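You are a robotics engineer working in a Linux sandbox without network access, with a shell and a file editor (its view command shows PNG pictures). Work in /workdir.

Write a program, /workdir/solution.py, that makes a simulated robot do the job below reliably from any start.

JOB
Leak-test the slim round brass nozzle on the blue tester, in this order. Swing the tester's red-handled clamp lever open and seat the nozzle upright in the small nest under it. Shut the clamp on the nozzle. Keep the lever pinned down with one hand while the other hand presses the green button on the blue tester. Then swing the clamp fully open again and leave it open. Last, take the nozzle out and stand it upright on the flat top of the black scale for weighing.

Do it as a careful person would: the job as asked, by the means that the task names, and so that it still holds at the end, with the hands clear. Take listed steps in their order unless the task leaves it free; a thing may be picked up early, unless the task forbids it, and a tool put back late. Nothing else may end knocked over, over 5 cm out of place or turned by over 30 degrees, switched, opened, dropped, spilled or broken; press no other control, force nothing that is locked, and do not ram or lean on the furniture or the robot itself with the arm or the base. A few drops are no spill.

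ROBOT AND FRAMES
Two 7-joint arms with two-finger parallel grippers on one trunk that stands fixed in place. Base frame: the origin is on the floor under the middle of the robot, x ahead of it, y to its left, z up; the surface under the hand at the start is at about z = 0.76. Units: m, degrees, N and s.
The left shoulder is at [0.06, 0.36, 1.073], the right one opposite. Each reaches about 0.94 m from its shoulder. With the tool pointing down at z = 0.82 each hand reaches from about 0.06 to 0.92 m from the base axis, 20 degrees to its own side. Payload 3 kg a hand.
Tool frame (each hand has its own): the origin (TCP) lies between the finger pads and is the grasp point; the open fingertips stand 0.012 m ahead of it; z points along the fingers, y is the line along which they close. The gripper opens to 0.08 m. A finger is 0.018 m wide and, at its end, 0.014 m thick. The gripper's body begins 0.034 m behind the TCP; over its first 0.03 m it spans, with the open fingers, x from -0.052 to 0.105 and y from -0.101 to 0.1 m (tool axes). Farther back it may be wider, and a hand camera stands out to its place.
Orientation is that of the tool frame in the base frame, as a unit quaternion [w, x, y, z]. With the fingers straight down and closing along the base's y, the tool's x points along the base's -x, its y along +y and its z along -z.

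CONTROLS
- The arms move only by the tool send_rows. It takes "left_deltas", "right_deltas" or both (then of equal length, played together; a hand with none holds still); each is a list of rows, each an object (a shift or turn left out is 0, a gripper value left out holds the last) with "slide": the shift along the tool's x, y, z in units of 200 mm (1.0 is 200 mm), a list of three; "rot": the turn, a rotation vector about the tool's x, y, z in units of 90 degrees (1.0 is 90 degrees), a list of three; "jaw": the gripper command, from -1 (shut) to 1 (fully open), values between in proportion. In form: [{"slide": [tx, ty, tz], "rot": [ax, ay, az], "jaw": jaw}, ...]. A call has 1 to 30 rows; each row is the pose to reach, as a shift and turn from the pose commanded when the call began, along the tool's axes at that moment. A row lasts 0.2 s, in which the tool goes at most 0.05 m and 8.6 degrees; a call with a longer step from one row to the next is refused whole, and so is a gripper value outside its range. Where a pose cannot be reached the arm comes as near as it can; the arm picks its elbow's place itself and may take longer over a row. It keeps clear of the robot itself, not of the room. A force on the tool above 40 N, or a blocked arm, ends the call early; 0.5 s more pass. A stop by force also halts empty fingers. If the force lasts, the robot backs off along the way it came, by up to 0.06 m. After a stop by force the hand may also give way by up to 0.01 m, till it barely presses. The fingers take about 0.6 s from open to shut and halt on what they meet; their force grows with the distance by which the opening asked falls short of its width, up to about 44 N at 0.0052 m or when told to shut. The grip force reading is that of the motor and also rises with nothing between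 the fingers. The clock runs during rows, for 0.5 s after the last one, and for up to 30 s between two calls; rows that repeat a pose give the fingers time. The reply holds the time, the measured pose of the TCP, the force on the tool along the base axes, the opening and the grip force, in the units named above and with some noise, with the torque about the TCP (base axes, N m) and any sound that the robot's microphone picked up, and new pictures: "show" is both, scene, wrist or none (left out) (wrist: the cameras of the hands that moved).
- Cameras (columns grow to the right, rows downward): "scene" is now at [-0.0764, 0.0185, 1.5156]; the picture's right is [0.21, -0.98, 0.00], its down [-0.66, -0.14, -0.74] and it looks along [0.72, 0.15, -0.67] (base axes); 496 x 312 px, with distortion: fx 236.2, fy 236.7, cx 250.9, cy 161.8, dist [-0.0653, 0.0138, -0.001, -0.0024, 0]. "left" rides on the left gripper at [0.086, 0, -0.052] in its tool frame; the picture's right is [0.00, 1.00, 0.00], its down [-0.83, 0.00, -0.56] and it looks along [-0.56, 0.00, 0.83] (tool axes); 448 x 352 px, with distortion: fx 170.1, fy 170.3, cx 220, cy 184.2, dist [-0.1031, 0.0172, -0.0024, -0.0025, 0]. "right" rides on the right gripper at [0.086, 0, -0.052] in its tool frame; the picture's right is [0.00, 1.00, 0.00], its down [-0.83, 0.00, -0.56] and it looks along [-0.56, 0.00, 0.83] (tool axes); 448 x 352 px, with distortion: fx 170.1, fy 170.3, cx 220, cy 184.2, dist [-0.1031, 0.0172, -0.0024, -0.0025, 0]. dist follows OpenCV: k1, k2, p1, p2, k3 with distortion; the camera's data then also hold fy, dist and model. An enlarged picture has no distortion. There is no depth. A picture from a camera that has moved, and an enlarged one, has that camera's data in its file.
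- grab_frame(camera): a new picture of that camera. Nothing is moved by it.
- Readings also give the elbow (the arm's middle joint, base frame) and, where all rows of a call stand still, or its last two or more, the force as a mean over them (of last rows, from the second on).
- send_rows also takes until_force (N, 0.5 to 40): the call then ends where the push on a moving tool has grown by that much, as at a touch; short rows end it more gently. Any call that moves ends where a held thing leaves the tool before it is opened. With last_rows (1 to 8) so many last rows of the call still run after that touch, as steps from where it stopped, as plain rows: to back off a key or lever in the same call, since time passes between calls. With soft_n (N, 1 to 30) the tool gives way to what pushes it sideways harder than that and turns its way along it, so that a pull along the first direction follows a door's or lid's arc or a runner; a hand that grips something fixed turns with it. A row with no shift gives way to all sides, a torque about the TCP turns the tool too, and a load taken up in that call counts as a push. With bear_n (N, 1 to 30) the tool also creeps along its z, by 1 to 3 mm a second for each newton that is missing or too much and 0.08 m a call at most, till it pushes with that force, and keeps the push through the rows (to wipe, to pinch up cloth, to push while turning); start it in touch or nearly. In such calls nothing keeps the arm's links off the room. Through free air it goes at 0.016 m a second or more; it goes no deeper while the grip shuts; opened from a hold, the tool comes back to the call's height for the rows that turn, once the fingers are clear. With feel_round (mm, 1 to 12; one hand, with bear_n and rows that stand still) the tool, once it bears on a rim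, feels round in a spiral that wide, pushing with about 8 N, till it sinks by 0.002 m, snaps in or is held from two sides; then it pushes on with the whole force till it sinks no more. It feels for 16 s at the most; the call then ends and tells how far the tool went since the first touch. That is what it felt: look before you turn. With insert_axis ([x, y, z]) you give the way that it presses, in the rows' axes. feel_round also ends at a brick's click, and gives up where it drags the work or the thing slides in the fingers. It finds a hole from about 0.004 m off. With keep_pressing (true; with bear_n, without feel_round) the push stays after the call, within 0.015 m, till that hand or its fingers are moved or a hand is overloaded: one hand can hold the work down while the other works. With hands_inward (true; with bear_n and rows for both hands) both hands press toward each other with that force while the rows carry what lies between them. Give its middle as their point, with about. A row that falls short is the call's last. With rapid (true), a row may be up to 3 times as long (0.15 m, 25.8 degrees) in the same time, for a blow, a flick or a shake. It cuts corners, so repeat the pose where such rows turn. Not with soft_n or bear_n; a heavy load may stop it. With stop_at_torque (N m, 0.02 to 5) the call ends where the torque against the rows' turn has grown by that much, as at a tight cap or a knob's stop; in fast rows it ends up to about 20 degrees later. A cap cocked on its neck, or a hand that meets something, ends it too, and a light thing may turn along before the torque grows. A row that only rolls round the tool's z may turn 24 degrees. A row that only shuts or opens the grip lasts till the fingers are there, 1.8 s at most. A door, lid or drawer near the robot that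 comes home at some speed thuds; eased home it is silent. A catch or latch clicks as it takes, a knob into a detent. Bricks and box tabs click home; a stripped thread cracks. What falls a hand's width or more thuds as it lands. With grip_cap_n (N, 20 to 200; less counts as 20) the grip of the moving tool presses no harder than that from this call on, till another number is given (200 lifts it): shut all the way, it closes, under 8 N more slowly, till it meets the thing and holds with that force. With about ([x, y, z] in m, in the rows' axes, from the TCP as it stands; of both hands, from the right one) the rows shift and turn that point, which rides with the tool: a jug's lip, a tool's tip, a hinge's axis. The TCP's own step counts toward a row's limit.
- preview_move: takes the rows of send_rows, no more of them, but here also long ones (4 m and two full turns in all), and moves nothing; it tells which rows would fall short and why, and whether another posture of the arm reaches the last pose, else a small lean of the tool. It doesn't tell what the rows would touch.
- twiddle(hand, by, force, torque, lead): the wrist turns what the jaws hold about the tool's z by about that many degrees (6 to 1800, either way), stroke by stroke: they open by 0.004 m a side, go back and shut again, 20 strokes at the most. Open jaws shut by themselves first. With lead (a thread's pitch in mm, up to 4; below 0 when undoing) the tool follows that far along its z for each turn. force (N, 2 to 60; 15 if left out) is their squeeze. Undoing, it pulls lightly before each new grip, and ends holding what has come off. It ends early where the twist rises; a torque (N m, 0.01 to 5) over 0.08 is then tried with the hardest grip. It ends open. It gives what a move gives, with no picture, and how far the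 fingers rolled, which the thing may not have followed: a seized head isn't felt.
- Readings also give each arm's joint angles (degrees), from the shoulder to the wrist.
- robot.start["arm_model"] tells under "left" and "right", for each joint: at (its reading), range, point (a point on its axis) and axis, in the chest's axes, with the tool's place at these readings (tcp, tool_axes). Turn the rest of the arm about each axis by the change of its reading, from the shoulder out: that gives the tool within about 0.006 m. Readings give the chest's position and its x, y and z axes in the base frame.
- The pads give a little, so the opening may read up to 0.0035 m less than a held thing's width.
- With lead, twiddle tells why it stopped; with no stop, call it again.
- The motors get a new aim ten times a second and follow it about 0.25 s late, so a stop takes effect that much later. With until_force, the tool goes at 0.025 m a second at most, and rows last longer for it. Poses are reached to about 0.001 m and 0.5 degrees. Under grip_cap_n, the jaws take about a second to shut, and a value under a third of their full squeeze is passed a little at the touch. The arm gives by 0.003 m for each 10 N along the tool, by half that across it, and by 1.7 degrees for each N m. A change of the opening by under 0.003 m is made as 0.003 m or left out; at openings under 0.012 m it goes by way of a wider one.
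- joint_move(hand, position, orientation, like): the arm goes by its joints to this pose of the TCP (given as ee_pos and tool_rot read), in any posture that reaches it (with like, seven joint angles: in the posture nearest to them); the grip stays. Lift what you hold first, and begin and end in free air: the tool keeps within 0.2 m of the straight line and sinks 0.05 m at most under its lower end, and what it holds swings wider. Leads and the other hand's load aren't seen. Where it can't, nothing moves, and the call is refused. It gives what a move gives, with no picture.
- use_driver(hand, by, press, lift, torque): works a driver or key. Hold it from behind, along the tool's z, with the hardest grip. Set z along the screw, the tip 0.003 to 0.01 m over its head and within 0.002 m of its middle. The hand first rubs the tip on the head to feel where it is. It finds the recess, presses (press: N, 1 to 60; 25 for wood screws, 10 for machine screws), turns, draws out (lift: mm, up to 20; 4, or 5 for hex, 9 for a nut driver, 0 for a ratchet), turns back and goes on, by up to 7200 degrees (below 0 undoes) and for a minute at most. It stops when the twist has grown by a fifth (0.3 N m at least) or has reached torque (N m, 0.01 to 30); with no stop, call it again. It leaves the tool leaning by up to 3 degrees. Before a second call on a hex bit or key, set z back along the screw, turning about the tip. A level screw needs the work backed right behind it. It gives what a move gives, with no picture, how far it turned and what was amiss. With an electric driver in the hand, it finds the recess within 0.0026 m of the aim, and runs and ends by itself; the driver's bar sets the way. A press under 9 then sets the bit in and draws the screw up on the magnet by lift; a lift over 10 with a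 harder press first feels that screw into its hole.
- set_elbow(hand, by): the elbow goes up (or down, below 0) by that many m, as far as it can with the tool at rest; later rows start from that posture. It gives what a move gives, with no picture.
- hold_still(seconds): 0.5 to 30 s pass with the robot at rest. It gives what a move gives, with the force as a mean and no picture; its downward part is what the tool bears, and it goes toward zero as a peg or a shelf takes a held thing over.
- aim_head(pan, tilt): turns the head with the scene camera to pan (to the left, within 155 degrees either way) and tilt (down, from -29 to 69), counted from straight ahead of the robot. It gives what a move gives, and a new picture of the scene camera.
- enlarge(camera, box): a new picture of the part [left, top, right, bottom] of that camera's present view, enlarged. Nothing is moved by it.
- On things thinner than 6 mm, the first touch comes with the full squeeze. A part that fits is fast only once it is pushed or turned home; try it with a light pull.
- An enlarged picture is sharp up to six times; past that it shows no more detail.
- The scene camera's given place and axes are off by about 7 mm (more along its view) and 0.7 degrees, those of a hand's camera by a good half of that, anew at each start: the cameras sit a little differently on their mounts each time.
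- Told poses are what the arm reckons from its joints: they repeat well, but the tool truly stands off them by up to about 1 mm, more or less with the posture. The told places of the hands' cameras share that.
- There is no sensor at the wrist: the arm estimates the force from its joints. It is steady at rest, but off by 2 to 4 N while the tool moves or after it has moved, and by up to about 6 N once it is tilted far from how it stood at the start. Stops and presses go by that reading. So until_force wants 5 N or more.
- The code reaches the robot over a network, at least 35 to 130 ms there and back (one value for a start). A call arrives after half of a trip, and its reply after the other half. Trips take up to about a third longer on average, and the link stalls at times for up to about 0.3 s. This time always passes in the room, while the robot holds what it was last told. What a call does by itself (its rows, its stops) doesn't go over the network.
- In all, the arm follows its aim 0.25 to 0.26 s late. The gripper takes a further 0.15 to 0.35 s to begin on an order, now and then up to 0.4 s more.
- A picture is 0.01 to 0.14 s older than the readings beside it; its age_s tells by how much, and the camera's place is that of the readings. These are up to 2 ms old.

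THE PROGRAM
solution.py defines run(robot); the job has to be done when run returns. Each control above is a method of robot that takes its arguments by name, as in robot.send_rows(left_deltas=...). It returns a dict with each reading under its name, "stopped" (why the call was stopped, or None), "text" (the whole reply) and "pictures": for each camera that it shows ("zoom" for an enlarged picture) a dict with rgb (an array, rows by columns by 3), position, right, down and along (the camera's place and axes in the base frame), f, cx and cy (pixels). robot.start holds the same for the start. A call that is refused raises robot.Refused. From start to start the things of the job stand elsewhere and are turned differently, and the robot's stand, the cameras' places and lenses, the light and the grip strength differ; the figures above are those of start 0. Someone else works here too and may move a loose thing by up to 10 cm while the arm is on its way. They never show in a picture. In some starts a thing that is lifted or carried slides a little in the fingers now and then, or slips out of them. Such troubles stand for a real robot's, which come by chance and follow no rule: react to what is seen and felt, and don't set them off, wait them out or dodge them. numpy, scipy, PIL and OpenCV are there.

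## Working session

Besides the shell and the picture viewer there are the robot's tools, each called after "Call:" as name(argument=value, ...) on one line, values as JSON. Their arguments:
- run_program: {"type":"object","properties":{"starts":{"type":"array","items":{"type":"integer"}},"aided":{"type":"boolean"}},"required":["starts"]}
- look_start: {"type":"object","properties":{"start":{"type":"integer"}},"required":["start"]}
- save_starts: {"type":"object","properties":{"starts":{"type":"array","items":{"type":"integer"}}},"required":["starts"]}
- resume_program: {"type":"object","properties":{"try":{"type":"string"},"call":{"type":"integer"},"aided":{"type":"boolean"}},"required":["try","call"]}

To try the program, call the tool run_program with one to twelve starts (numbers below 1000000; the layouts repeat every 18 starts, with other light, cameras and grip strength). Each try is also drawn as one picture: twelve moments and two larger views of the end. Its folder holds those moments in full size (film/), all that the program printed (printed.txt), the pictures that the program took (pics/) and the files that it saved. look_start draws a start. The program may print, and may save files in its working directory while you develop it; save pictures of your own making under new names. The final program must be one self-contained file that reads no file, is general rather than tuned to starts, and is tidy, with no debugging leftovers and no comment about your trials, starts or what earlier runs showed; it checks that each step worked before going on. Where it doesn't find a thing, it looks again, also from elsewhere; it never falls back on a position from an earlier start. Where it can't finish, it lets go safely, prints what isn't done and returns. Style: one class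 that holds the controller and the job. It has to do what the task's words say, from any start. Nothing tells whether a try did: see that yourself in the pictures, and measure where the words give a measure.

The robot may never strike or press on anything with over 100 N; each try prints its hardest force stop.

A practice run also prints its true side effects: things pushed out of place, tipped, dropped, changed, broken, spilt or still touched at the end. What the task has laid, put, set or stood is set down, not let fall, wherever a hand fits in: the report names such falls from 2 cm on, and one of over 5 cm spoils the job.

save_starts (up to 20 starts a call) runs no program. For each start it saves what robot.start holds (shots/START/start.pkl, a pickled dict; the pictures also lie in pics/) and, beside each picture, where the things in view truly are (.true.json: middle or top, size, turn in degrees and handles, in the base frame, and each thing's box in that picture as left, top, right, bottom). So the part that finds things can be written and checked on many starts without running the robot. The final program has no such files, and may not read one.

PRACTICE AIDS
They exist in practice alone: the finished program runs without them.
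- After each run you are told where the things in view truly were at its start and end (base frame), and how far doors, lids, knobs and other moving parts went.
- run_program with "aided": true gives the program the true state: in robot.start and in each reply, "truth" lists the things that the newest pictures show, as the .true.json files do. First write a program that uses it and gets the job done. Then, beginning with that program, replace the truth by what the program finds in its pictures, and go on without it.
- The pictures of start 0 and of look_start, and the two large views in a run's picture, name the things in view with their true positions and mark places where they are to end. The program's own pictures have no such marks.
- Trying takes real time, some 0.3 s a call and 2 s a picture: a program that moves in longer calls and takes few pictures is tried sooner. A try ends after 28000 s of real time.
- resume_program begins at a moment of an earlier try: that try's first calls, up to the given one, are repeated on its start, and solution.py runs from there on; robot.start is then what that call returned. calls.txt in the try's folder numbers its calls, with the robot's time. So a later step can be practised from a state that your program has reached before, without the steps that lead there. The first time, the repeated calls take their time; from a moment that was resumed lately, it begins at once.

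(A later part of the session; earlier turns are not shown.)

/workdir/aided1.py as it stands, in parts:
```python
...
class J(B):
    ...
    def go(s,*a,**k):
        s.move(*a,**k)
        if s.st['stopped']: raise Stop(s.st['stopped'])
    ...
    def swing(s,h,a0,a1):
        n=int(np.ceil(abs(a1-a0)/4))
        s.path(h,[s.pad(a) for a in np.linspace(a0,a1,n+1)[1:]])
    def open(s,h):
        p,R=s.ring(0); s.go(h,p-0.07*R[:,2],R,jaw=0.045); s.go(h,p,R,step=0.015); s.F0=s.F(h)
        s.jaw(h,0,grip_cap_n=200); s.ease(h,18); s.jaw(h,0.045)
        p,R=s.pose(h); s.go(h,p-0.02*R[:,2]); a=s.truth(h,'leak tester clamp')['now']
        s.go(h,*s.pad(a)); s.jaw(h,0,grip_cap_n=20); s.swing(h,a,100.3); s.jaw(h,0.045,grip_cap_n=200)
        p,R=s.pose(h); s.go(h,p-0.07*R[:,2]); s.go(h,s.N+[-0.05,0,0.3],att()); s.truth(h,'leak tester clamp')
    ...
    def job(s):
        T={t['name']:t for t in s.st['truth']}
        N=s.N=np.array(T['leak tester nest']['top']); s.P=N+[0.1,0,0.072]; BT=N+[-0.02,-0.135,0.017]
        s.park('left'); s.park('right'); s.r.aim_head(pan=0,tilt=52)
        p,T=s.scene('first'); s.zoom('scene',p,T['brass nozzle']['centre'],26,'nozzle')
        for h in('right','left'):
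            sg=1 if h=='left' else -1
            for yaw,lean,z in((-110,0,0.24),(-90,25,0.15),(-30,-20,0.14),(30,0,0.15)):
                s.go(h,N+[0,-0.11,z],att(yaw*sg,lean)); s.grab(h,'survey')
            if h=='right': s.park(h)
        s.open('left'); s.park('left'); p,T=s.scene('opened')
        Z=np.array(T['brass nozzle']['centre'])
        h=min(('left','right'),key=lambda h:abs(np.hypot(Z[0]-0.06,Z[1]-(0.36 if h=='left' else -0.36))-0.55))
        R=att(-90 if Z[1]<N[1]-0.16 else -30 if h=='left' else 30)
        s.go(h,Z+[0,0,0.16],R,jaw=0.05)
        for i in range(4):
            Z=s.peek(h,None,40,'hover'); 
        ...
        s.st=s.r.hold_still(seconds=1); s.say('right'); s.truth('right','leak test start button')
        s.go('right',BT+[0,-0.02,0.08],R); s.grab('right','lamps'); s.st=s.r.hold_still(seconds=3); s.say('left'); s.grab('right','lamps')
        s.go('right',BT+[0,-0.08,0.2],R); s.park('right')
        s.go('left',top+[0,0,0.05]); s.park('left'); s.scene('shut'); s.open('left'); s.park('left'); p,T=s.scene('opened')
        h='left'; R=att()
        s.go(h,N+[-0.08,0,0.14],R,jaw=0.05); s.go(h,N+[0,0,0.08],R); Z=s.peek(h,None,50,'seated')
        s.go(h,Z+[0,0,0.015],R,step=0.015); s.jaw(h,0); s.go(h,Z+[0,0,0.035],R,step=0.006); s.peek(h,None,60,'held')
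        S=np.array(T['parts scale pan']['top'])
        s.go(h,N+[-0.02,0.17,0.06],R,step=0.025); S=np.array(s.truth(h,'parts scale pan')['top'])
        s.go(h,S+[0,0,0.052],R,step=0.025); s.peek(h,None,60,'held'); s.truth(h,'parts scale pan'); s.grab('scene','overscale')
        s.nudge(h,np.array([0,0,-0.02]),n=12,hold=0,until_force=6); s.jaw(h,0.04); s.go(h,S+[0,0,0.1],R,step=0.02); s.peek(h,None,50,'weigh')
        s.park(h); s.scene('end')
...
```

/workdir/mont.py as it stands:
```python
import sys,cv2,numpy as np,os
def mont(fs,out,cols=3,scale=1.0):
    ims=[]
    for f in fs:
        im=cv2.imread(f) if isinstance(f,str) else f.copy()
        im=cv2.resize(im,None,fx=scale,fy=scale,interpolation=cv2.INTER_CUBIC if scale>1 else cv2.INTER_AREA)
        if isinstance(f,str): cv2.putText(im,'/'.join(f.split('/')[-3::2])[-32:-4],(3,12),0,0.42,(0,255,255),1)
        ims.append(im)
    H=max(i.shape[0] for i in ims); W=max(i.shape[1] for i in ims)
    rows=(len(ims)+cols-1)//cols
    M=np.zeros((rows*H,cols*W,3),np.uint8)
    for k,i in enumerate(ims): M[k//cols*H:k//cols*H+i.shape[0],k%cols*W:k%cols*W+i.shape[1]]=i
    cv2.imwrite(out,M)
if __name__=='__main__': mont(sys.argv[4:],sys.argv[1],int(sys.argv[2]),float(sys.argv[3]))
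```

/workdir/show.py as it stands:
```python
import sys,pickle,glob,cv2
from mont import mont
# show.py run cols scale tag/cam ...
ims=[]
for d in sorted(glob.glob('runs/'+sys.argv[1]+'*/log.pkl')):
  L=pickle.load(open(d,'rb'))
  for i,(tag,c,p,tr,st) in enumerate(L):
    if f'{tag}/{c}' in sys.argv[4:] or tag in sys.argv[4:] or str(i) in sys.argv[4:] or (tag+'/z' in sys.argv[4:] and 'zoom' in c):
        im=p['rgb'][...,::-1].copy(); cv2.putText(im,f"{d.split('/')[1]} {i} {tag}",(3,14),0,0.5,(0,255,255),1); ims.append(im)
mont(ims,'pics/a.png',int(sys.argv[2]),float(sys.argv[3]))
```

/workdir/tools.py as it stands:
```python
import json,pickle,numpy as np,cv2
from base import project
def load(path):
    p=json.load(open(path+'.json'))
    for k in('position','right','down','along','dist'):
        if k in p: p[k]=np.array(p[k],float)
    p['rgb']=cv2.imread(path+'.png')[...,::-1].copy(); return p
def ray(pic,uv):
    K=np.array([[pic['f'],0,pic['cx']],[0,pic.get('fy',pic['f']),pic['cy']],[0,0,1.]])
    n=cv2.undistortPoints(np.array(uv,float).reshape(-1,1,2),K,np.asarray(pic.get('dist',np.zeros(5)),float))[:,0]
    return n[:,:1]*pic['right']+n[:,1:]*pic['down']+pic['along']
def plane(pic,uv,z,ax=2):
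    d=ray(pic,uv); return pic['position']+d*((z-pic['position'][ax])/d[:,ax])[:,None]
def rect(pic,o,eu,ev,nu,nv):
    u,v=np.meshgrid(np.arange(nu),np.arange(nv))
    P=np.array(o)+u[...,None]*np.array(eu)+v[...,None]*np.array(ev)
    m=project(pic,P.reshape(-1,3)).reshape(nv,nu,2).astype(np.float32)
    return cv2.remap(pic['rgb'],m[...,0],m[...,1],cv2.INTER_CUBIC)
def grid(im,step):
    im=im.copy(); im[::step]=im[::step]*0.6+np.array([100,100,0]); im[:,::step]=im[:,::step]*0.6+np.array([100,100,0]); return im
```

View /workdir/pics/a.png

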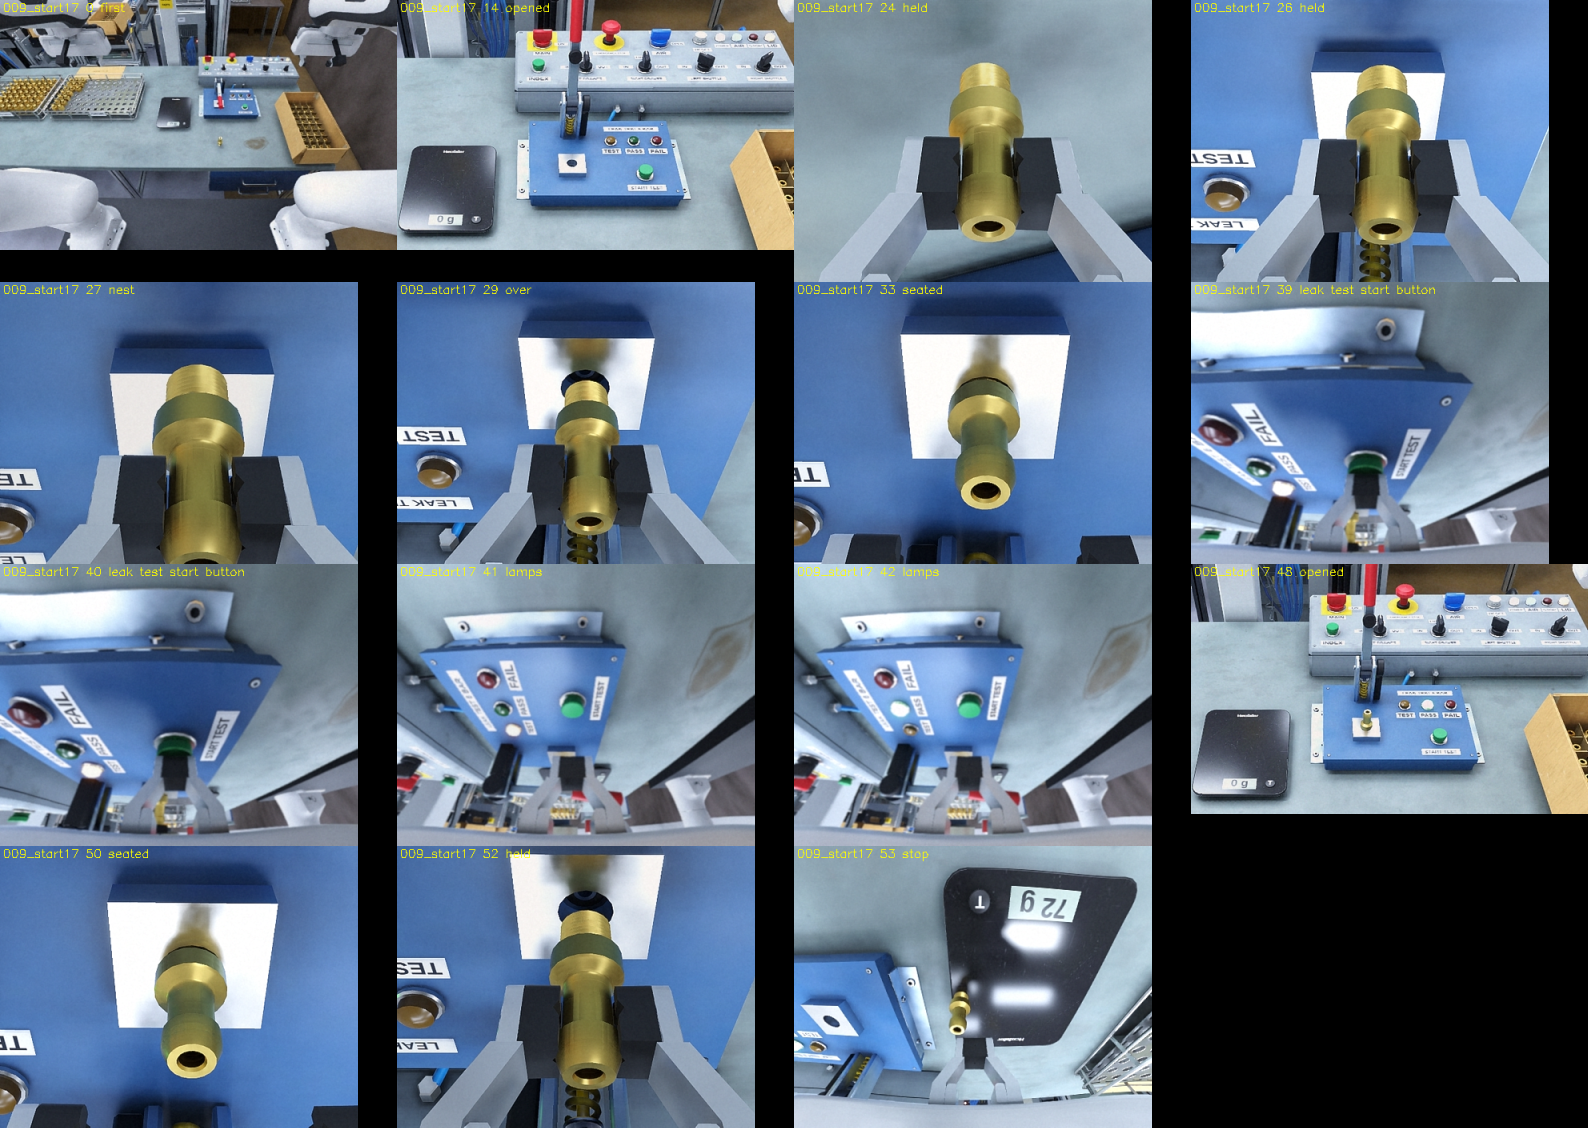

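```bash
cd /workdir
python3 - <<'E'
s=open('aided1.py').read()
s=s.replace("((-110,0,0.24),(-90,25,0.15),(-30,-20,0.14),(30,0,0.15))","((-100,5,0.24),(-80,30,0.15),(-30,0,0.14),(30,0,0.15))")
s=s.replace("N+[0,-0.11,z]","N+([-0.07,-0.06,z] if h=='left' else [-0.01,-0.1,z])")
s=s.replace("s.swing(h,a,100.3)","s.swing(h,a,102)")
s=s.replace("s.go(h,N+[-0.02,0.17,0.06],R,step=0.025)","s.go(h,N+[0,0.045,0.055],R,step=0.025); s.go(h,N+[0,0.10,0.046],R,step=0.025); s.go(h,N+[0,0.17,0.035],R,step=0.025)")
open('aided1.py','w').write(s); open('solution.py','w').write(s)
E
```

```text
(no output)
```

Call:
run_program(starts=[2,4,5,7,9,12,13,14], aided=true)

```text
start 2: the program ran to its end; ended at 233 s after 179 calls; force stops 0; side effects: none; picture: runs/010_start2/film.png
truly, at the start (base frame, m): leak tester clamp middle [0.632, 0.0, 0.868], turned to -0.0 degrees (shut 0.0, open 100.0); brass nozzle middle [0.318, 0.016, 0.785], turned -69.0 degrees; leak tester nest top [0.635, 0.0, 0.795], turned -90.0 degrees; leak test start button middle [0.615, -0.135, 0.808], slid to -0.0 (shut 0.0, open 0.005); parts scale pan top [0.748, 0.23, 0.778], turned -90.0 degrees; full carton left flap middle [0.472, -0.307, 0.844], turned to 258.0 degrees (shut 0.0, open 240.0)
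truly, at the end (base frame, m): leak tester clamp middle [0.754, 0.0, 0.968], turned to 100.0 degrees (shut 0.0, open 100.0); brass nozzle middle [0.747, 0.23, 0.803], turned -99.0 degrees; leak tester nest top [0.635, 0.0, 0.795], turned -90.0 degrees; leak test start button middle [0.615, -0.135, 0.808], slid to -0.0 (shut 0.0, open 0.005); parts scale pan top [0.748, 0.23, 0.778], turned -90.0 degrees; full carton left flap middle [0.472, -0.307, 0.844], turned to 258.0 degrees (shut 0.0, open 240.0); full carton right flap middle [0.472, -0.509, 0.844], turned to 258.0 degrees (shut 0.0, open 240.0); full carton middle [0.472, -0.408, 0.822], turned -90.0 degrees; full carton back flap middle [0.646, -0.408, 0.84], turned to 260.0 degrees (shut 0.0, open 240.0); cardboard divider middle [0.472, -0.408, 0.792], turned -90.0 degrees; full carton front flap middle [0.298, -0.408, 0.84], turned to 260.0 degrees (shut 0.0, open 240.0); brass fitting middle [0.472, -0.408, 0.788], turned -56.0 degrees; brass fitting middle [0.507, -0.408, 0.788], turned -79.0 degrees; brass fitting middle [0.472, -0.374, 0.788], turned -89.0 degrees; brass fitting middle [0.507, -0.374, 0.788], turned -52.0 degrees; brass fitting middle [0.472, -0.442, 0.788], turned -83.0 degrees
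truly, parts that move: leak tester clamp turns from 0 (shut) to 100 (open) degrees: -0 at the start, -0 to 100 on the way, 100 at the end; leak test start button slides from 0 (shut) to 5 (open) mm: -0 at the start, -0 to 4.3 on the way, -0 at the end; full carton left flap turns from 0 (shut) to 240 (open) degrees: 258 at the start, 258 to 258 on the way, 258 at the end; full carton right flap turns from 0 (shut) to 240 (open) degrees: 258 at the start, 258 to 258 on the way, 258 at the end; full carton back flap turns from 0 (shut) to 240 (open) degrees: 260 at the start, 260 to 260 on the way, 260 at the end; full carton front flap turns from 0 (shut) to 240 (open) degrees: 260 at the start, 260 to 260 on the way, 260 at the end; left drawer selector turns from -50 (shut) to 50 (open) degrees: 0 at the start, 0 to 0 on the way, 0 at the end; right drawer selector turns from -50 (shut) to 50 (open) degrees: 0 at the start, 0 to 0 on the way, 0 at the end
done

start 4: the program ran to its end; ended at 230 s after 167 calls; force stops 0; side effects: none; picture: runs/010_start4/film.png
truly, at the start (base frame, m): leak tester clamp middle [0.632, -0.1, 0.868], turned to -0.0 degrees (shut 0.0, open 100.0); brass nozzle middle [0.422, -0.318, 0.785], turned -114.0 degrees; leak tester nest top [0.635, -0.1, 0.795], turned -90.0 degrees; leak test start button middle [0.615, -0.235, 0.808], slid to -0.0 (shut 0.0, open 0.005); parts scale pan top [0.52, 0.13, 0.778], turned -90.0 degrees; parts scale middle [0.502, 0.13, 0.769], turned -90.0 degrees; full carton left flap middle [0.472, -0.407, 0.844], turned to 258.0 degrees (shut 0.0, open 240.0); parts scale tare button middle [0.416, 0.075, 0.779], slid to -0.0 (shut 0.0, open 0.002)
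truly, at the end (base frame, m): leak tester clamp middle [0.754, -0.1, 0.968], turned to 100.0 degrees (shut 0.0, open 100.0); brass nozzle middle [0.637, -0.071, 0.815], turned 9.0 degrees; leak tester nest top [0.635, -0.1, 0.795], turned -90.0 degrees; leak test start button middle [0.615, -0.235, 0.808], slid to -0.0 (shut 0.0, open 0.005); parts scale pan top [0.52, 0.13, 0.778], turned -90.0 degrees; parts scale middle [0.502, 0.13, 0.769], turned -90.0 degrees; index table button middle [0.892, -0.04, 0.848], slid to -0.0 (shut 0.0, open 0.005); parts scale tare button middle [0.416, 0.075, 0.779], slid to -0.0 (shut 0.0, open 0.002); left drawer selector middle [0.89, -0.14, 0.853], turned to 0.0 degrees (shut -50.0, open 50.0); full carton left flap middle [0.472, -0.407, 0.844], turned to 258.0 degrees (shut 0.0, open 240.0); right drawer selector middle [0.89, -0.265, 0.853], turned to 0.0 degrees (shut -50.0, open 50.0); main switch middle [0.985, -0.05, 0.852], turned to -90.0 degrees (shut -90.0, open 0.0); full carton middle [0.472, -0.508, 0.822], turned -90.0 degrees; brass fitting middle [0.472, -0.44, 0.788], turned -62.0 degrees; brass fitting middle [0.507, -0.44, 0.788], turned -85.0 degrees; full carton back flap middle [0.646, -0.508, 0.84], turned to 260.0 degrees (shut 0.0, open 240.0)
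truly, parts that move: leak tester clamp turns from 0 (shut) to 100 (open) degrees: -0 at the start, -0 to 100 on the way, 100 at the end; leak test start button slides from 0 (shut) to 5 (open) mm: -0 at the start, -0 to 4.3 on the way, -0 at the end; full carton left flap turns from 0 (shut) to 240 (open) degrees: 258 at the start, 258 to 258 on the way, 258 at the end; parts scale tare button slides from 0 (shut) to 2 (open) mm: -0 at the start, -0 to -0 on the way, -0 at the end; full carton back flap turns from 0 (shut) to 240 (open) degrees: 260 at the start, 260 to 260 on the way, 260 at the end; full carton right flap turns from 0 (shut) to 240 (open) degrees: 258 at the start, 258 to 258 on the way, 258 at the end; left drawer selector turns from -50 (shut) to 50 (open) degrees: 0 at the start, 0 to 0 on the way, 0 at the end; right drawer selector turns from -50 (shut) to 50 (open) degrees: 0 at the start, 0 to 0 on the way, 0 at the end
STOP stopped in row 2 (left hand): the held thing left the tool; the commanded pose is now the measured one 229.9

start 5: the program ran to its end; ended at 243 s after 179 calls; force stops 0; side effects: none; picture: runs/010_start5/film.png
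truly, at the start (base frame, m): leak tester clamp middle [0.532, -0.05, 0.868], turned to -0.0 degrees (shut 0.0, open 100.0); brass nozzle middle [0.296, -0.201, 0.785], turned -112.0 degrees; leak tester nest top [0.535, -0.05, 0.795], turned -90.0 degrees; leak test start button middle [0.515, -0.185, 0.808], slid to -0.0 (shut 0.0, open 0.005); parts scale pan top [0.497, 0.18, 0.778], turned -90.0 degrees; full carton left flap middle [0.372, -0.357, 0.844], turned to 258.0 degrees (shut 0.0, open 240.0); full carton back flap middle [0.546, -0.458, 0.84], turned to 260.0 degrees (shut 0.0, open 240.0); index table button middle [0.792, 0.01, 0.848], slid to -0.0 (shut 0.0, open 0.005); brass fitting middle [0.408, -0.39, 0.788], turned -85.0 degrees; brass fitting middle [0.479, -0.424, 0.788], turned -38.0 degrees; brass fitting middle [0.514, -0.424, 0.788], turned -61.0 degrees; brass fitting middle [0.443, -0.424, 0.788], turned -75.0 degrees; brass fitting middle [0.372, -0.39, 0.788], turned -62.0 degrees; brass fitting middle [0.408, -0.424, 0.788], turned -52.0 degrees; brass fitting middle [0.479, -0.458, 0.788], turned -65.0 degrees; brass fitting middle [0.514, -0.458, 0.788], turned -88.0 degrees
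truly, at the end (base frame, m): leak tester clamp middle [0.654, -0.05, 0.968], turned to 100.0 degrees (shut 0.0, open 100.0); brass nozzle middle [0.497, 0.181, 0.803], turned -81.0 degrees; leak tester nest top [0.535, -0.05, 0.795], turned -90.0 degrees; leak test start button middle [0.515, -0.185, 0.808], slid to -0.0 (shut 0.0, open 0.005); parts scale pan top [0.497, 0.18, 0.778], turned -90.0 degrees; full carton back flap middle [0.546, -0.458, 0.84], turned to 260.0 degrees (shut 0.0, open 240.0); full carton left flap middle [0.372, -0.357, 0.844], turned to 258.0 degrees (shut 0.0, open 240.0); full carton right flap middle [0.372, -0.559, 0.844], turned to 258.0 degrees (shut 0.0, open 240.0); brass fitting middle [0.479, -0.39, 0.788], turned -71.0 degrees; brass fitting middle [0.479, -0.424, 0.788], turned -38.0 degrees; brass fitting middle [0.514, -0.39, 0.788], turned -34.0 degrees; brass fitting middle [0.443, -0.39, 0.788], turned -48.0 degrees; brass fitting middle [0.514, -0.424, 0.788], turned -61.0 degrees; brass fitting middle [0.443, -0.424, 0.788], turned -75.0 degrees; full carton middle [0.372, -0.458, 0.822], turned -90.0 degrees; brass fitting middle [0.479, -0.458, 0.788], turned -65.0 degrees
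truly, parts that move: leak tester clamp turns from 0 (shut) to 100 (open) degrees: -0 at the start, -0 to 100 on the way, 100 at the end; leak test start button slides from 0 (shut) to 5 (open) mm: -0 at the start, -0 to 4.3 on the way, -0 at the end; full carton left flap turns from 0 (shut) to 240 (open) degrees: 258 at the start, 258 to 258 on the way, 258 at the end; full carton back flap turns from 0 (shut) to 240 (open) degrees: 260 at the start, 260 to 260 on the way, 260 at the end; index table button slides from 0 (shut) to 5 (open) mm: -0 at the start, -0 to -0 on the way, -0 at the end; full carton right flap turns from 0 (shut) to 240 (open) degrees: 258 at the start, 258 to 258 on the way, 258 at the end; left drawer selector turns from -50 (shut) to 50 (open) degrees: 0 at the start, 0 to 0 on the way, 0 at the end; right drawer selector turns from -50 (shut) to 50 (open) degrees: 0 at the start, 0 to 0 on the way, 0 at the end
done

start 7: the program ran to its end; ended at 230 s after 180 calls; force stops 0; side effects: none; picture: runs/010_start7/film.png
truly, at the start (base frame, m): leak tester clamp middle [0.582, 0.0, 0.868], turned to -0.0 degrees (shut 0.0, open 100.0); brass nozzle middle [0.277, -0.231, 0.785], turned 101.0 degrees; leak tester nest top [0.585, 0.0, 0.795], turned -90.0 degrees; leak test start button middle [0.565, -0.135, 0.808], slid to -0.0 (shut 0.0, open 0.005); parts scale pan top [0.605, 0.23, 0.778], turned -90.0 degrees; full carton back flap middle [0.596, -0.408, 0.84], turned to 260.0 degrees (shut 0.0, open 240.0); full carton left flap middle [0.422, -0.307, 0.844], turned to 258.0 degrees (shut 0.0, open 240.0); parts scale middle [0.587, 0.23, 0.769], turned -90.0 degrees; brass fitting middle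 [0.564, -0.34, 0.788], turned -34.0 degrees; parts scale tare button middle [0.501, 0.175, 0.779], slid to -0.0 (shut 0.0, open 0.002); brass fitting middle [0.529, -0.34, 0.788], turned -71.0 degrees; brass fitting middle [0.564, -0.374, 0.788], turned -61.0 degrees; left shuttle selector middle [0.84, -0.29, 0.853], turned to 50.0 degrees (shut -50.0, open 50.0); brass fitting middle [0.529, -0.374, 0.788], turned -38.0 degrees; brass fitting middle [0.493, -0.34, 0.788], turned -48.0 degrees; brass fitting middle [0.564, -0.408, 0.788], turned -88.0 degrees
truly, at the end (base frame, m): leak tester clamp middle [0.704, 0.0, 0.968], turned to 100.0 degrees (shut 0.0, open 100.0); brass nozzle middle [0.606, 0.23, 0.803], turned -168.0 degrees; leak tester nest top [0.585, 0.0, 0.795], turned -90.0 degrees; leak test start button middle [0.565, -0.135, 0.808], slid to -0.0 (shut 0.0, open 0.005); parts scale pan top [0.605, 0.23, 0.778], turned -90.0 degrees; full carton left flap middle [0.422, -0.307, 0.844], turned to 258.0 degrees (shut 0.0, open 240.0); full carton right flap middle [0.422, -0.509, 0.844], turned to 258.0 degrees (shut 0.0, open 240.0); full carton back flap middle [0.596, -0.408, 0.84], turned to 260.0 degrees (shut 0.0, open 240.0); full carton middle [0.422, -0.408, 0.822], turned -90.0 degrees; cardboard divider middle [0.422, -0.408, 0.792], turned -90.0 degrees; brass fitting middle [0.493, -0.408, 0.788], turned -42.0 degrees; brass fitting middle [0.458, -0.408, 0.788], turned -79.0 degrees; brass fitting middle [0.493, -0.374, 0.788], turned -75.0 degrees; brass fitting middle [0.458, -0.374, 0.788], turned -52.0 degrees; brass fitting middle [0.493, -0.442, 0.788], turned -69.0 degrees; brass fitting middle [0.458, -0.442, 0.788], turned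 -46.0 degrees
truly, parts that move: leak tester clamp turns from 0 (shut) to 100 (open) degrees: -0 at the start, -0 to 100 on the way, 100 at the end; leak test start button slides from 0 (shut) to 5 (open) mm: -0 at the start, -0 to 4.3 on the way, -0 at the end; full carton back flap turns from 0 (shut) to 240 (open) degrees: 260 at the start, 260 to 260 on the way, 260 at the end; full carton left flap turns from 0 (shut) to 240 (open) degrees: 258 at the start, 258 to 258 on the way, 258 at the end; parts scale tare button slides from 0 (shut) to 2 (open) mm: -0 at the start, -0 to -0 on the way, -0 at the end; left shuttle selector turns from -50 (shut) to 50 (open) degrees: 50 at the start, 50 to 50 on the way, 50 at the end; full carton right flap turns from 0 (shut) to 240 (open) degrees: 258 at the start, 258 to 258 on the way, 258 at the end; left drawer selector turns from -50 (shut) to 50 (open) degrees: 0 at the start, 0 to 0 on the way, 0 at the end
done

start 9: the program ran to its end; ended at 235 s after 179 calls; force stops 0; side effects: none; picture: runs/010_start9/film.png
truly, at the start (base frame, m): leak tester clamp middle [0.532, -0.1, 0.868], turned to -0.0 degrees (shut 0.0, open 100.0); brass nozzle middle [0.311, -0.283, 0.785], turned -94.0 degrees; leak tester nest top [0.535, -0.1, 0.795], turned -90.0 degrees; leak test start button middle [0.515, -0.235, 0.808], slid to -0.0 (shut 0.0, open 0.005); parts scale pan top [0.553, 0.13, 0.778], turned -90.0 degrees; full carton left flap middle [0.372, -0.407, 0.844], turned to 258.0 degrees (shut 0.0, open 240.0); index table button middle [0.792, -0.04, 0.848], slid to -0.0 (shut 0.0, open 0.005); full carton back flap middle [0.546, -0.508, 0.84], turned to 260.0 degrees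 (shut 0.0, open 240.0); parts scale middle [0.535, 0.13, 0.769], turned -90.0 degrees; brass fitting middle [0.514, -0.44, 0.788], turned -34.0 degrees; brass fitting middle [0.479, -0.44, 0.788], turned -71.0 degrees; brass fitting middle [0.443, -0.44, 0.788], turned -48.0 degrees; main switch middle [0.885, -0.05, 0.852], turned to -90.0 degrees (shut -90.0, open 0.0); brass fitting middle [0.514, -0.474, 0.788], turned -61.0 degrees; brass fitting middle [0.479, -0.474, 0.788], turned -38.0 degrees; brass fitting middle [0.443, -0.474, 0.788], turned -75.0 degrees
truly, at the end (base frame, m): leak tester clamp middle [0.654, -0.1, 0.968], turned to 100.0 degrees (shut 0.0, open 100.0); brass nozzle middle [0.554, 0.13, 0.803], turned -4.0 degrees; leak tester nest top [0.535, -0.1, 0.795], turned -90.0 degrees; leak test start button middle [0.515, -0.235, 0.808], slid to -0.0 (shut 0.0, open 0.005); parts scale pan top [0.553, 0.13, 0.778], turned -90.0 degrees; full carton left flap middle [0.372, -0.407, 0.844], turned to 258.0 degrees (shut 0.0, open 240.0); full carton back flap middle [0.546, -0.508, 0.84], turned to 260.0 degrees (shut 0.0, open 240.0); brass fitting middle [0.479, -0.44, 0.788], turned -71.0 degrees; brass fitting middle [0.514, -0.44, 0.788], turned -34.0 degrees; brass fitting middle [0.443, -0.44, 0.788], turned -48.0 degrees; brass fitting middle [0.479, -0.474, 0.788], turned -38.0 degrees; brass fitting middle [0.514, -0.474, 0.788], turned -61.0 degrees; brass fitting middle [0.443, -0.474, 0.788], turned -75.0 degrees; brass fitting middle [0.408, -0.44, 0.788], turned -85.0 degrees; brass fitting middle [0.408, -0.474, 0.788], turned -52.0 degrees; full carton middle [0.372, -0.508, 0.822], turned -90.0 degrees
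truly, parts that move: leak tester clamp turns from 0 (shut) to 100 (open) degrees: -0 at the start, -0 to 100 on the way, 100 at the end; leak test start button slides from 0 (shut) to 5 (open) mm: -0 at the start, -0 to 4.4 on the way, -0 at the end; full carton left flap turns from 0 (shut) to 240 (open) degrees: 258 at the start, 258 to 258 on the way, 258 at the end; index table button slides from 0 (shut) to 5 (open) mm: -0 at the start, -0 to -0 on the way, -0 at the end; full carton back flap turns from 0 (shut) to 240 (open) degrees: 260 at the start, 260 to 260 on the way, 260 at the end; main switch turns from -90 (shut) to 0 (open) degrees: -90 at the start, -90 to -90 on the way, -90 at the end; left drawer selector turns from -50 (shut) to 50 (open) degrees: 0 at the start, 0 to 0 on the way, 0 at the end; right drawer selector turns from -50 (shut) to 50 (open) degrees: 0 at the start, 0 to 0 on the way, 0 at the end
done

start 12: the program ran to its end; ended at 226 s after 179 calls; force stops 0; side effects: none; picture: runs/010_start12/film.png
truly, at the start (base frame, m): leak tester clamp middle [0.532, -0.05, 0.868], turned to -0.0 degrees (shut 0.0, open 100.0); brass nozzle middle [0.234, -0.091, 0.785], turned -6.0 degrees; leak tester nest top [0.535, -0.05, 0.795], turned -90.0 degrees; leak test start button middle [0.515, -0.185, 0.808], slid to -0.0 (shut 0.0, open 0.005); parts scale pan top [0.462, 0.18, 0.778], turned -90.0 degrees; index table button middle [0.792, 0.01, 0.848], slid to -0.0 (shut 0.0, open 0.005); full carton back flap middle [0.546, -0.458, 0.84], turned to 260.0 degrees (shut 0.0, open 240.0)
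truly, at the end (base frame, m): leak tester clamp middle [0.654, -0.05, 0.968], turned to 100.0 degrees (shut 0.0, open 100.0); brass nozzle middle [0.462, 0.18, 0.803], turned 25.0 degrees; leak tester nest top [0.535, -0.05, 0.795], turned -90.0 degrees; leak test start button middle [0.515, -0.185, 0.808], slid to -0.0 (shut 0.0, open 0.005); parts scale pan top [0.462, 0.18, 0.778], turned -90.0 degrees; full carton back flap middle [0.546, -0.458, 0.84], turned to 260.0 degrees (shut 0.0, open 240.0); full carton left flap middle [0.372, -0.357, 0.844], turned to 258.0 degrees (shut 0.0, open 240.0); full carton right flap middle [0.372, -0.559, 0.844], turned to 258.0 degrees (shut 0.0, open 240.0); brass fitting middle [0.479, -0.39, 0.788], turned -71.0 degrees; brass fitting middle [0.479, -0.424, 0.788], turned -38.0 degrees; brass fitting middle [0.514, -0.39, 0.788], turned -34.0 degrees; brass fitting middle [0.443, -0.39, 0.788], turned -48.0 degrees; brass fitting middle [0.514, -0.424, 0.788], turned -61.0 degrees; brass fitting middle [0.443, -0.424, 0.788], turned -75.0 degrees; full carton middle [0.372, -0.458, 0.822], turned -90.0 degrees; brass fitting middle [0.479, -0.458, 0.788], turned -65.0 degrees
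truly, parts that move: leak tester clamp turns from 0 (shut) to 100 (open) degrees: -0 at the start, -0 to 100 on the way, 100 at the end; leak test start button slides from 0 (shut) to 5 (open) mm: -0 at the start, -0 to 4.3 on the way, -0 at the end; index table button slides from 0 (shut) to 5 (open) mm: -0 at the start, -0 to -0 on the way, -0 at the end; full carton back flap turns from 0 (shut) to 240 (open) degrees: 260 at the start, 260 to 260 on the way, 260 at the end; full carton left flap turns from 0 (shut) to 240 (open) degrees: 258 at the start, 258 to 258 on the way, 258 at the end; full carton right flap turns from 0 (shut) to 240 (open) degrees: 258 at the start, 258 to 258 on the way, 258 at the end; left drawer selector turns from -50 (shut) to 50 (open) degrees: 0 at the start, 0 to 0 on the way, 0 at the end; right drawer selector turns from -50 (shut) to 50 (open) degrees: 0 at the start, 0 to 0 on the way, 0 at the end
done

start 13: the program ran to its end; ended at 230 s after 178 calls; force stops 0; side effects: none; picture: runs/010_start13/film.png
truly, at the start (base frame, m): leak tester clamp middle [0.582, 0.0, 0.868], turned to -0.0 degrees (shut 0.0, open 100.0); brass nozzle middle [0.258, 0.164, 0.785], turned 105.0 degrees; leak tester nest top [0.585, 0.0, 0.795], turned -90.0 degrees; leak test start button middle [0.565, -0.135, 0.808], slid to -0.0 (shut 0.0, open 0.005); parts scale pan top [0.468, 0.23, 0.778], turned -90.0 degrees; full carton left flap middle [0.422, -0.307, 0.844], turned to 258.0 degrees (shut 0.0, open 240.0)
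truly, at the end (base frame, m): leak tester clamp middle [0.704, 0.0, 0.968], turned to 100.0 degrees (shut 0.0, open 100.0); brass nozzle middle [0.47, 0.23, 0.803], turned 75.0 degrees; leak tester nest top [0.585, 0.0, 0.795], turned -90.0 degrees; leak test start button middle [0.565, -0.135, 0.808], slid to -0.0 (shut 0.0, open 0.005); parts scale pan top [0.468, 0.23, 0.778], turned -90.0 degrees; full carton left flap middle [0.422, -0.307, 0.844], turned to 258.0 degrees (shut 0.0, open 240.0); full carton right flap middle [0.422, -0.509, 0.844], turned to 258.0 degrees (shut 0.0, open 240.0); full carton back flap middle [0.596, -0.408, 0.84], turned to 260.0 degrees (shut 0.0, open 240.0); full carton middle [0.422, -0.408, 0.822], turned -90.0 degrees; cardboard divider middle [0.422, -0.408, 0.792], turned -90.0 degrees; brass fitting middle [0.493, -0.408, 0.788], turned -42.0 degrees; brass fitting middle [0.457, -0.408, 0.788], turned -79.0 degrees; brass fitting middle [0.493, -0.374, 0.788], turned -75.0 degrees; brass fitting middle [0.457, -0.374, 0.788], turned -52.0 degrees; brass fitting middle [0.493, -0.442, 0.788], turned -69.0 degrees; brass fitting middle [0.457, -0.442, 0.788], turned -46.0 degrees
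truly, parts that move: leak tester clamp turns from 0 (shut) to 100 (open) degrees: -0 at the start, -0 to 100 on the way, 100 at the end; leak test start button slides from 0 (shut) to 5 (open) mm: -0 at the start, -0 to 4.3 on the way, -0 at the end; full carton left flap turns from 0 (shut) to 240 (open) degrees: 258 at the start, 258 to 258 on the way, 258 at the end; parts scale tare button slides from 0 (shut) to 2 (open) mm: -0 at the start, -0 to -0 on the way, -0 at the end; full carton right flap turns from 0 (shut) to 240 (open) degrees: 258 at the start, 258 to 258 on the way, 258 at the end; full carton back flap turns from 0 (shut) to 240 (open) degrees: 260 at the start, 260 to 260 on the way, 260 at the end; left drawer selector turns from -50 (shut) to 50 (open) degrees: 0 at the start, 0 to 0 on the way, 0 at the end; right drawer selector turns from -50 (shut) to 50 (open) degrees: 0 at the start, 0 to 0 on the way, 0 at the end
done

start 14: the program ran to its end; ended at 231 s after 181 calls; force stops 0; side effects: none; picture: runs/010_start14/film.png
truly, at the start (base frame, m): leak tester clamp middle [0.582, -0.05, 0.868], turned to -0.0 degrees (shut 0.0, open 100.0); brass nozzle middle [0.415, -0.06, 0.785], turned 102.0 degrees; leak tester nest top [0.585, -0.05, 0.795], turned -90.0 degrees; leak test start button middle [0.565, -0.185, 0.808], slid to -0.0 (shut 0.0, open 0.005); parts scale pan top [0.528, 0.18, 0.778], turned -90.0 degrees; full carton left flap middle [0.422, -0.357, 0.844], turned to 258.0 degrees (shut 0.0, open 240.0); full carton back flap middle [0.596, -0.458, 0.84], turned to 260.0 degrees (shut 0.0, open 240.0); brass fitting middle [0.457, -0.39, 0.788], turned -85.0 degrees; brass fitting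 middle [0.493, -0.39, 0.788], turned -48.0 degrees; brass fitting middle [0.422, -0.39, 0.788], turned -62.0 degrees; brass fitting middle [0.529, -0.39, 0.788], turned -71.0 degrees; full carton middle [0.422, -0.458, 0.822], turned -90.0 degrees; brass fitting middle [0.386, -0.39, 0.788], turned -39.0 degrees; brass fitting middle [0.457, -0.424, 0.788], turned -52.0 degrees; brass fitting middle [0.493, -0.424, 0.788], turned -75.0 degrees; brass fitting middle [0.564, -0.39, 0.788], turned -34.0 degrees
truly, at the end (base frame, m): leak tester clamp middle [0.704, -0.05, 0.968], turned to 100.0 degrees (shut 0.0, open 100.0); brass nozzle middle [0.529, 0.181, 0.803], turned 133.0 degrees; leak tester nest top [0.585, -0.05, 0.795], turned -90.0 degrees; leak test start button middle [0.565, -0.185, 0.808], slid to -0.0 (shut 0.0, open 0.005); parts scale pan top [0.528, 0.18, 0.778], turned -90.0 degrees; full carton left flap middle [0.422, -0.357, 0.844], turned to 258.0 degrees (shut 0.0, open 240.0); full carton back flap middle [0.596, -0.458, 0.84], turned to 260.0 degrees (shut 0.0, open 240.0); full carton right flap middle [0.422, -0.559, 0.844], turned to 258.0 degrees (shut 0.0, open 240.0); full carton middle [0.422, -0.458, 0.822], turned -90.0 degrees; brass fitting middle [0.493, -0.39, 0.788], turned -48.0 degrees; brass fitting middle [0.457, -0.39, 0.788], turned -85.0 degrees; brass fitting middle [0.493, -0.424, 0.788], turned -75.0 degrees; brass fitting middle [0.457, -0.424, 0.788], turned -52.0 degrees; brass fitting middle [0.529, -0.39, 0.788], turned -71.0 degrees; brass fitting middle [0.529, -0.424, 0.788], turned -38.0 degrees; cardboard divider middle [0.422, -0.458, 0.792], turned -90.0 degrees
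truly, parts that move: leak tester clamp turns from 0 (shut) to 100 (open) degrees: -0 at the start, -0 to 100 on the way, 100 at the end; leak test start button slides from 0 (shut) to 5 (open) mm: -0 at the start, -0 to 4.2 on the way, -0 at the end; full carton left flap turns from 0 (shut) to 240 (open) degrees: 258 at the start, 258 to 258 on the way, 258 at the end; full carton back flap turns from 0 (shut) to 240 (open) degrees: 260 at the start, 260 to 260 on the way, 260 at the end; full carton right flap turns from 0 (shut) to 240 (open) degrees: 258 at the start, 258 to 258 on the way, 258 at the end; left drawer selector turns from -50 (shut) to 50 (open) degrees: 0 at the start, 0 to 0 on the way, 0 at the end; right drawer selector turns from -50 (shut) to 50 (open) degrees: 0 at the start, 0 to 0 on the way, 0 at the end; index table button slides from 0 (shut) to 5 (open) mm: -0 at the start, -0 to -0 on the way, -0 at the end
done
```

```bash
cd /workdir; cat > nz.py <<'E'
import sys,pickle,glob,numpy as np
for d in sorted(glob.glob('runs/'+sys.argv[1]+'*/log.pkl')):
  L=pickle.load(open(d,'rb')); out=[]
  for i,(tag,c,p,tr,st) in enumerate(L):
    t=[t for t in tr or [] if t['name']=='brass nozzle']
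    if t and (tag in('hover','low','pre','gripped','held','over','in') and 'zoom' in c or tag=='stop'):
        t=t[0]; h=c.replace('zoom','')
        if tag in('gripped','held','over','in'): out.append(f"{tag}{((np.array(t['centre'])-st[h+'_ee_pos'])*1000).round().astype(int)}t{t['tilt']}")
        else: out.append(f"{tag}{t['centre']}t{t['tilt']}")
  print(d.split('/')[1],' '.join(out).replace('  ',' '))
E
python3 nz.py 010; grep -h stopped runs/010*/trace.txt | grep -v "as was asked" | cut -c1-250; for d in runs/010*; do grep ease $d/trace.txt | python3 -c "
import sys,re,numpy as np
v=[[float(x) for x in re.findall(r'-?\d+\.\d*',l)] for l in sys.stdin]; v=np.array(v); print(np.linalg.norm(v[:,1:],axis=1).max().round(1),end=' ')"; done; python3 show.py 010 4 0.8 first/scene
```

```text
010_start12 hover[0.234, -0.091, 0.785]t0 low[0.234, -0.091, 0.785]t0 pre[0.234, -0.091, 0.785]t0 gripped[ 0  0 -14]t0 held[ 0  1 -14]t0 held[ 0  0 -14]t0 over[ 0  0 -14]t1 in[ 0  0 -15]t1 held[ 0  0 -16]t0 held[ 0  0 -15]t0
010_start13 hover[0.258, 0.164, 0.785]t0 low[0.258, 0.164, 0.785]t0 pre[0.258, 0.164, 0.785]t0 gripped[ 0  1 -15]t0 held[ 0  1 -15]t0 held[ 0  0 -15]t0 over[ 1  1 -15]t1 in[ 0  0 -15]t1 held[ 1 -1 -15]t0 held[ 1  0 -15]t0
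010_start14 hover[0.415, -0.06, 0.785]t0 low[0.415, -0.06, 0.785]t0 pre[0.415, -0.06, 0.785]t0 gripped[ 1  0 -15]t0 held[ 1  0 -15]t1 held[ 1  1 -15]t0 over[ 1  1 -15]t0 in[ 1  0 -15]t0 held[ 0  0 -15]t0 held[ 0  0 -14]t1
010_start2 hover[0.318, 0.016, 0.785]t0 low[0.318, 0.016, 0.785]t0 pre[0.318, 0.016, 0.785]t0 gripped[ 0  1 -15]t0 held[ 0  0 -14]t1 held[ 0  0 -15]t0 over[ 0  0 -15]t0 in[ 0  0 -15]t0 held[ 0  0 -15]t0 held[ -1  2 -15]t0
010_start4 hover[0.422, -0.318, 0.785]t0 low[0.422, -0.318, 0.785]t0 pre[0.422, -0.318, 0.785]t0 gripped[ 0  0 -14]t0 held[ 1  0 -14]t0 held[ 1  0 -13]t0 over[ 1  1 -13]t0 in[ 1  0 -14]t0 held[ 2 -1 -36]t1 stop[0.637, -0.071, 0.815]t124 stop[0.637, -0.071, 0.815]t124 stop[0.637, -0.071, 0.815]t124
010_start5 hover[0.296, -0.201, 0.785]t0 low[0.296, -0.201, 0.785]t0 pre[0.296, -0.201, 0.785]t0 gripped[ 0  0 -15]t0 held[ 0  1 -15]t0 held[ 0  0 -15]t0 over[ 0  0 -15]t0 in[ 0  0 -15]t0 held[ 1  0 -14]t1 held[ 0  0 -14]t1
010_start7 hover[0.277, -0.231, 0.785]t0 low[0.277, -0.231, 0.785]t0 pre[0.277, -0.231, 0.785]t0 gripped[ -1  0 -15]t0 held[ -1  1 -15]t1 held[ -1  0 -15]t0 over[ -1  0 -15]t0 in[ -1  0 -15]t0 held[ 1 -1 -15]t0 held[ 1 -1 -15]t0
010_start9 hover[0.311, -0.283, 0.785]t0 low[0.311, -0.283, 0.785]t0 pre[0.311, -0.283, 0.785]t0 gripped[ 0  0 -14]t0 held[ 0  0 -14]t0 held[ 0  1 -15]t0 over[ 0 -1 -14]t0 in[ 0  0 -14]t0 held[ 0  0 -15]t0 held[ 0  0 -15]t0
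left t 229.9 [0.6344, -0.0545, 0.8483] [0.2 0.2 0. ] F [-2.1, -1.3, -0.6] op 0.0 21.0 J [32 44  4 87 -4 49 38] stopped in row 2 (left hand): the held thing left the tool; the commanded pose is now the measured one 
29.6 28.6 29.9 30.2 29.9 29.1 29.4 28.1 
```

View /workdir/pics/a.png

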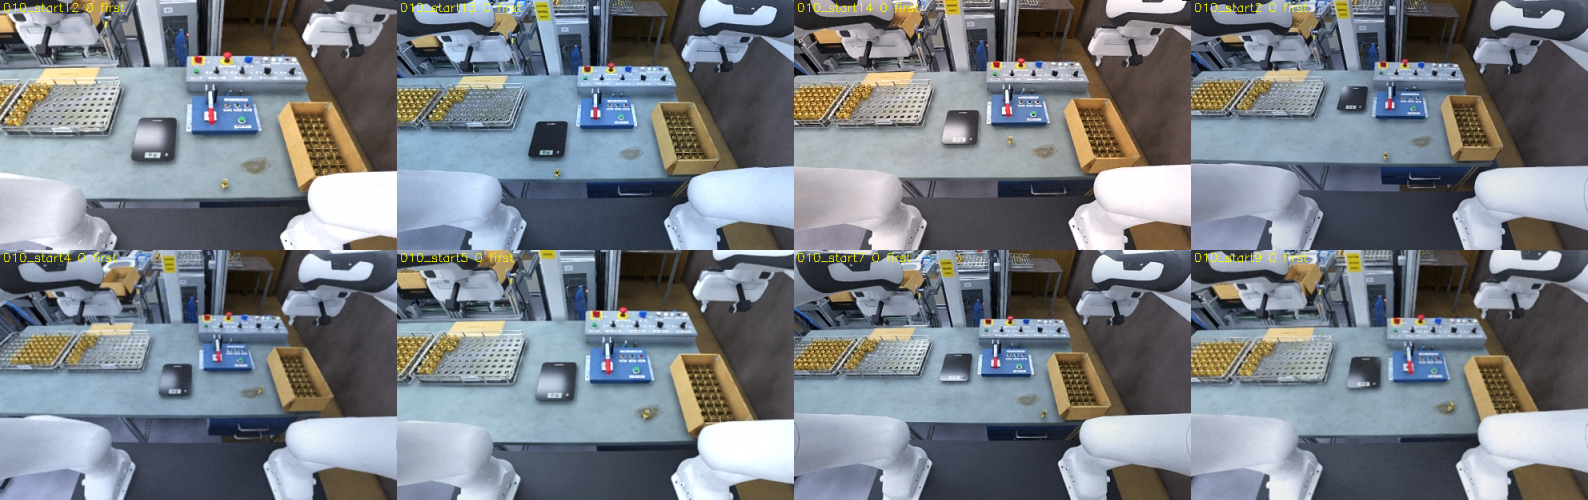

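```bash
cd /workdir; tail -6 runs/010_start4/trace.txt | cut -c1-150; cat > d1.py <<'E'
from tools import *
from mont import mont
import glob
ims=[]
for d in ['010_start4','010_start13','010_start14']:
    L=pickle.load(open(f'runs/{d}/log.pkl','rb'))
    N=np.array([t for t in L[0][3] if t['name']=='leak tester nest'][0]['top'])
    for tag,c,p,tr,st in L:
        if tag=='survey' or (tag,c)==('first','scenezoom') or (tag,c)==('first','scene'):
            ims.append(rect(p,N+[0.15,0.11,0],[0,-0.0011,0],[-0.0011,0,0],310,230)[...,::-1])
mont(ims,'pics/a.png',5)
E
python3 d1.py
```

```text
  TRUE {'name': 'brass nozzle', 'centre': [0.634, -0.1, 0.82], 'tilt': 0}
left t 225.3 [0.6332, -0.1001, 0.8349] [-0.1 -0.1  0. ] F [-1.3, -0.3, 0.5] op 0.0498 0.1 J [36 50  4 79 -4 52 41]  
left t 227.1 [0.6332, -0.1, 0.8349] [-0.1 -0.2  0. ] F [-1.1, 0.0, 0.4] op 0.0152 26.7 J [36 50  4 79 -4 52 41]  
left t 228.5 [0.6346, -0.1008, 0.8563] [0.1 0.1 0. ] F [-2.1, -1.4, 2.4] op 0.0142 27.5 J [36 48  4 78 -4 54 41]  
  TRUE {'name': 'brass nozzle', 'centre': [0.637, -0.102, 0.82], 'tilt': 1}
left t 229.9 [0.6344, -0.0545, 0.8483] [0.2 0.2 0. ] F [-2.1, -1.3, -0.6] op 0.0 21.0 J [32 44  4 87 -4 49 38] stopped in row 2 (left hand): the held 
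```

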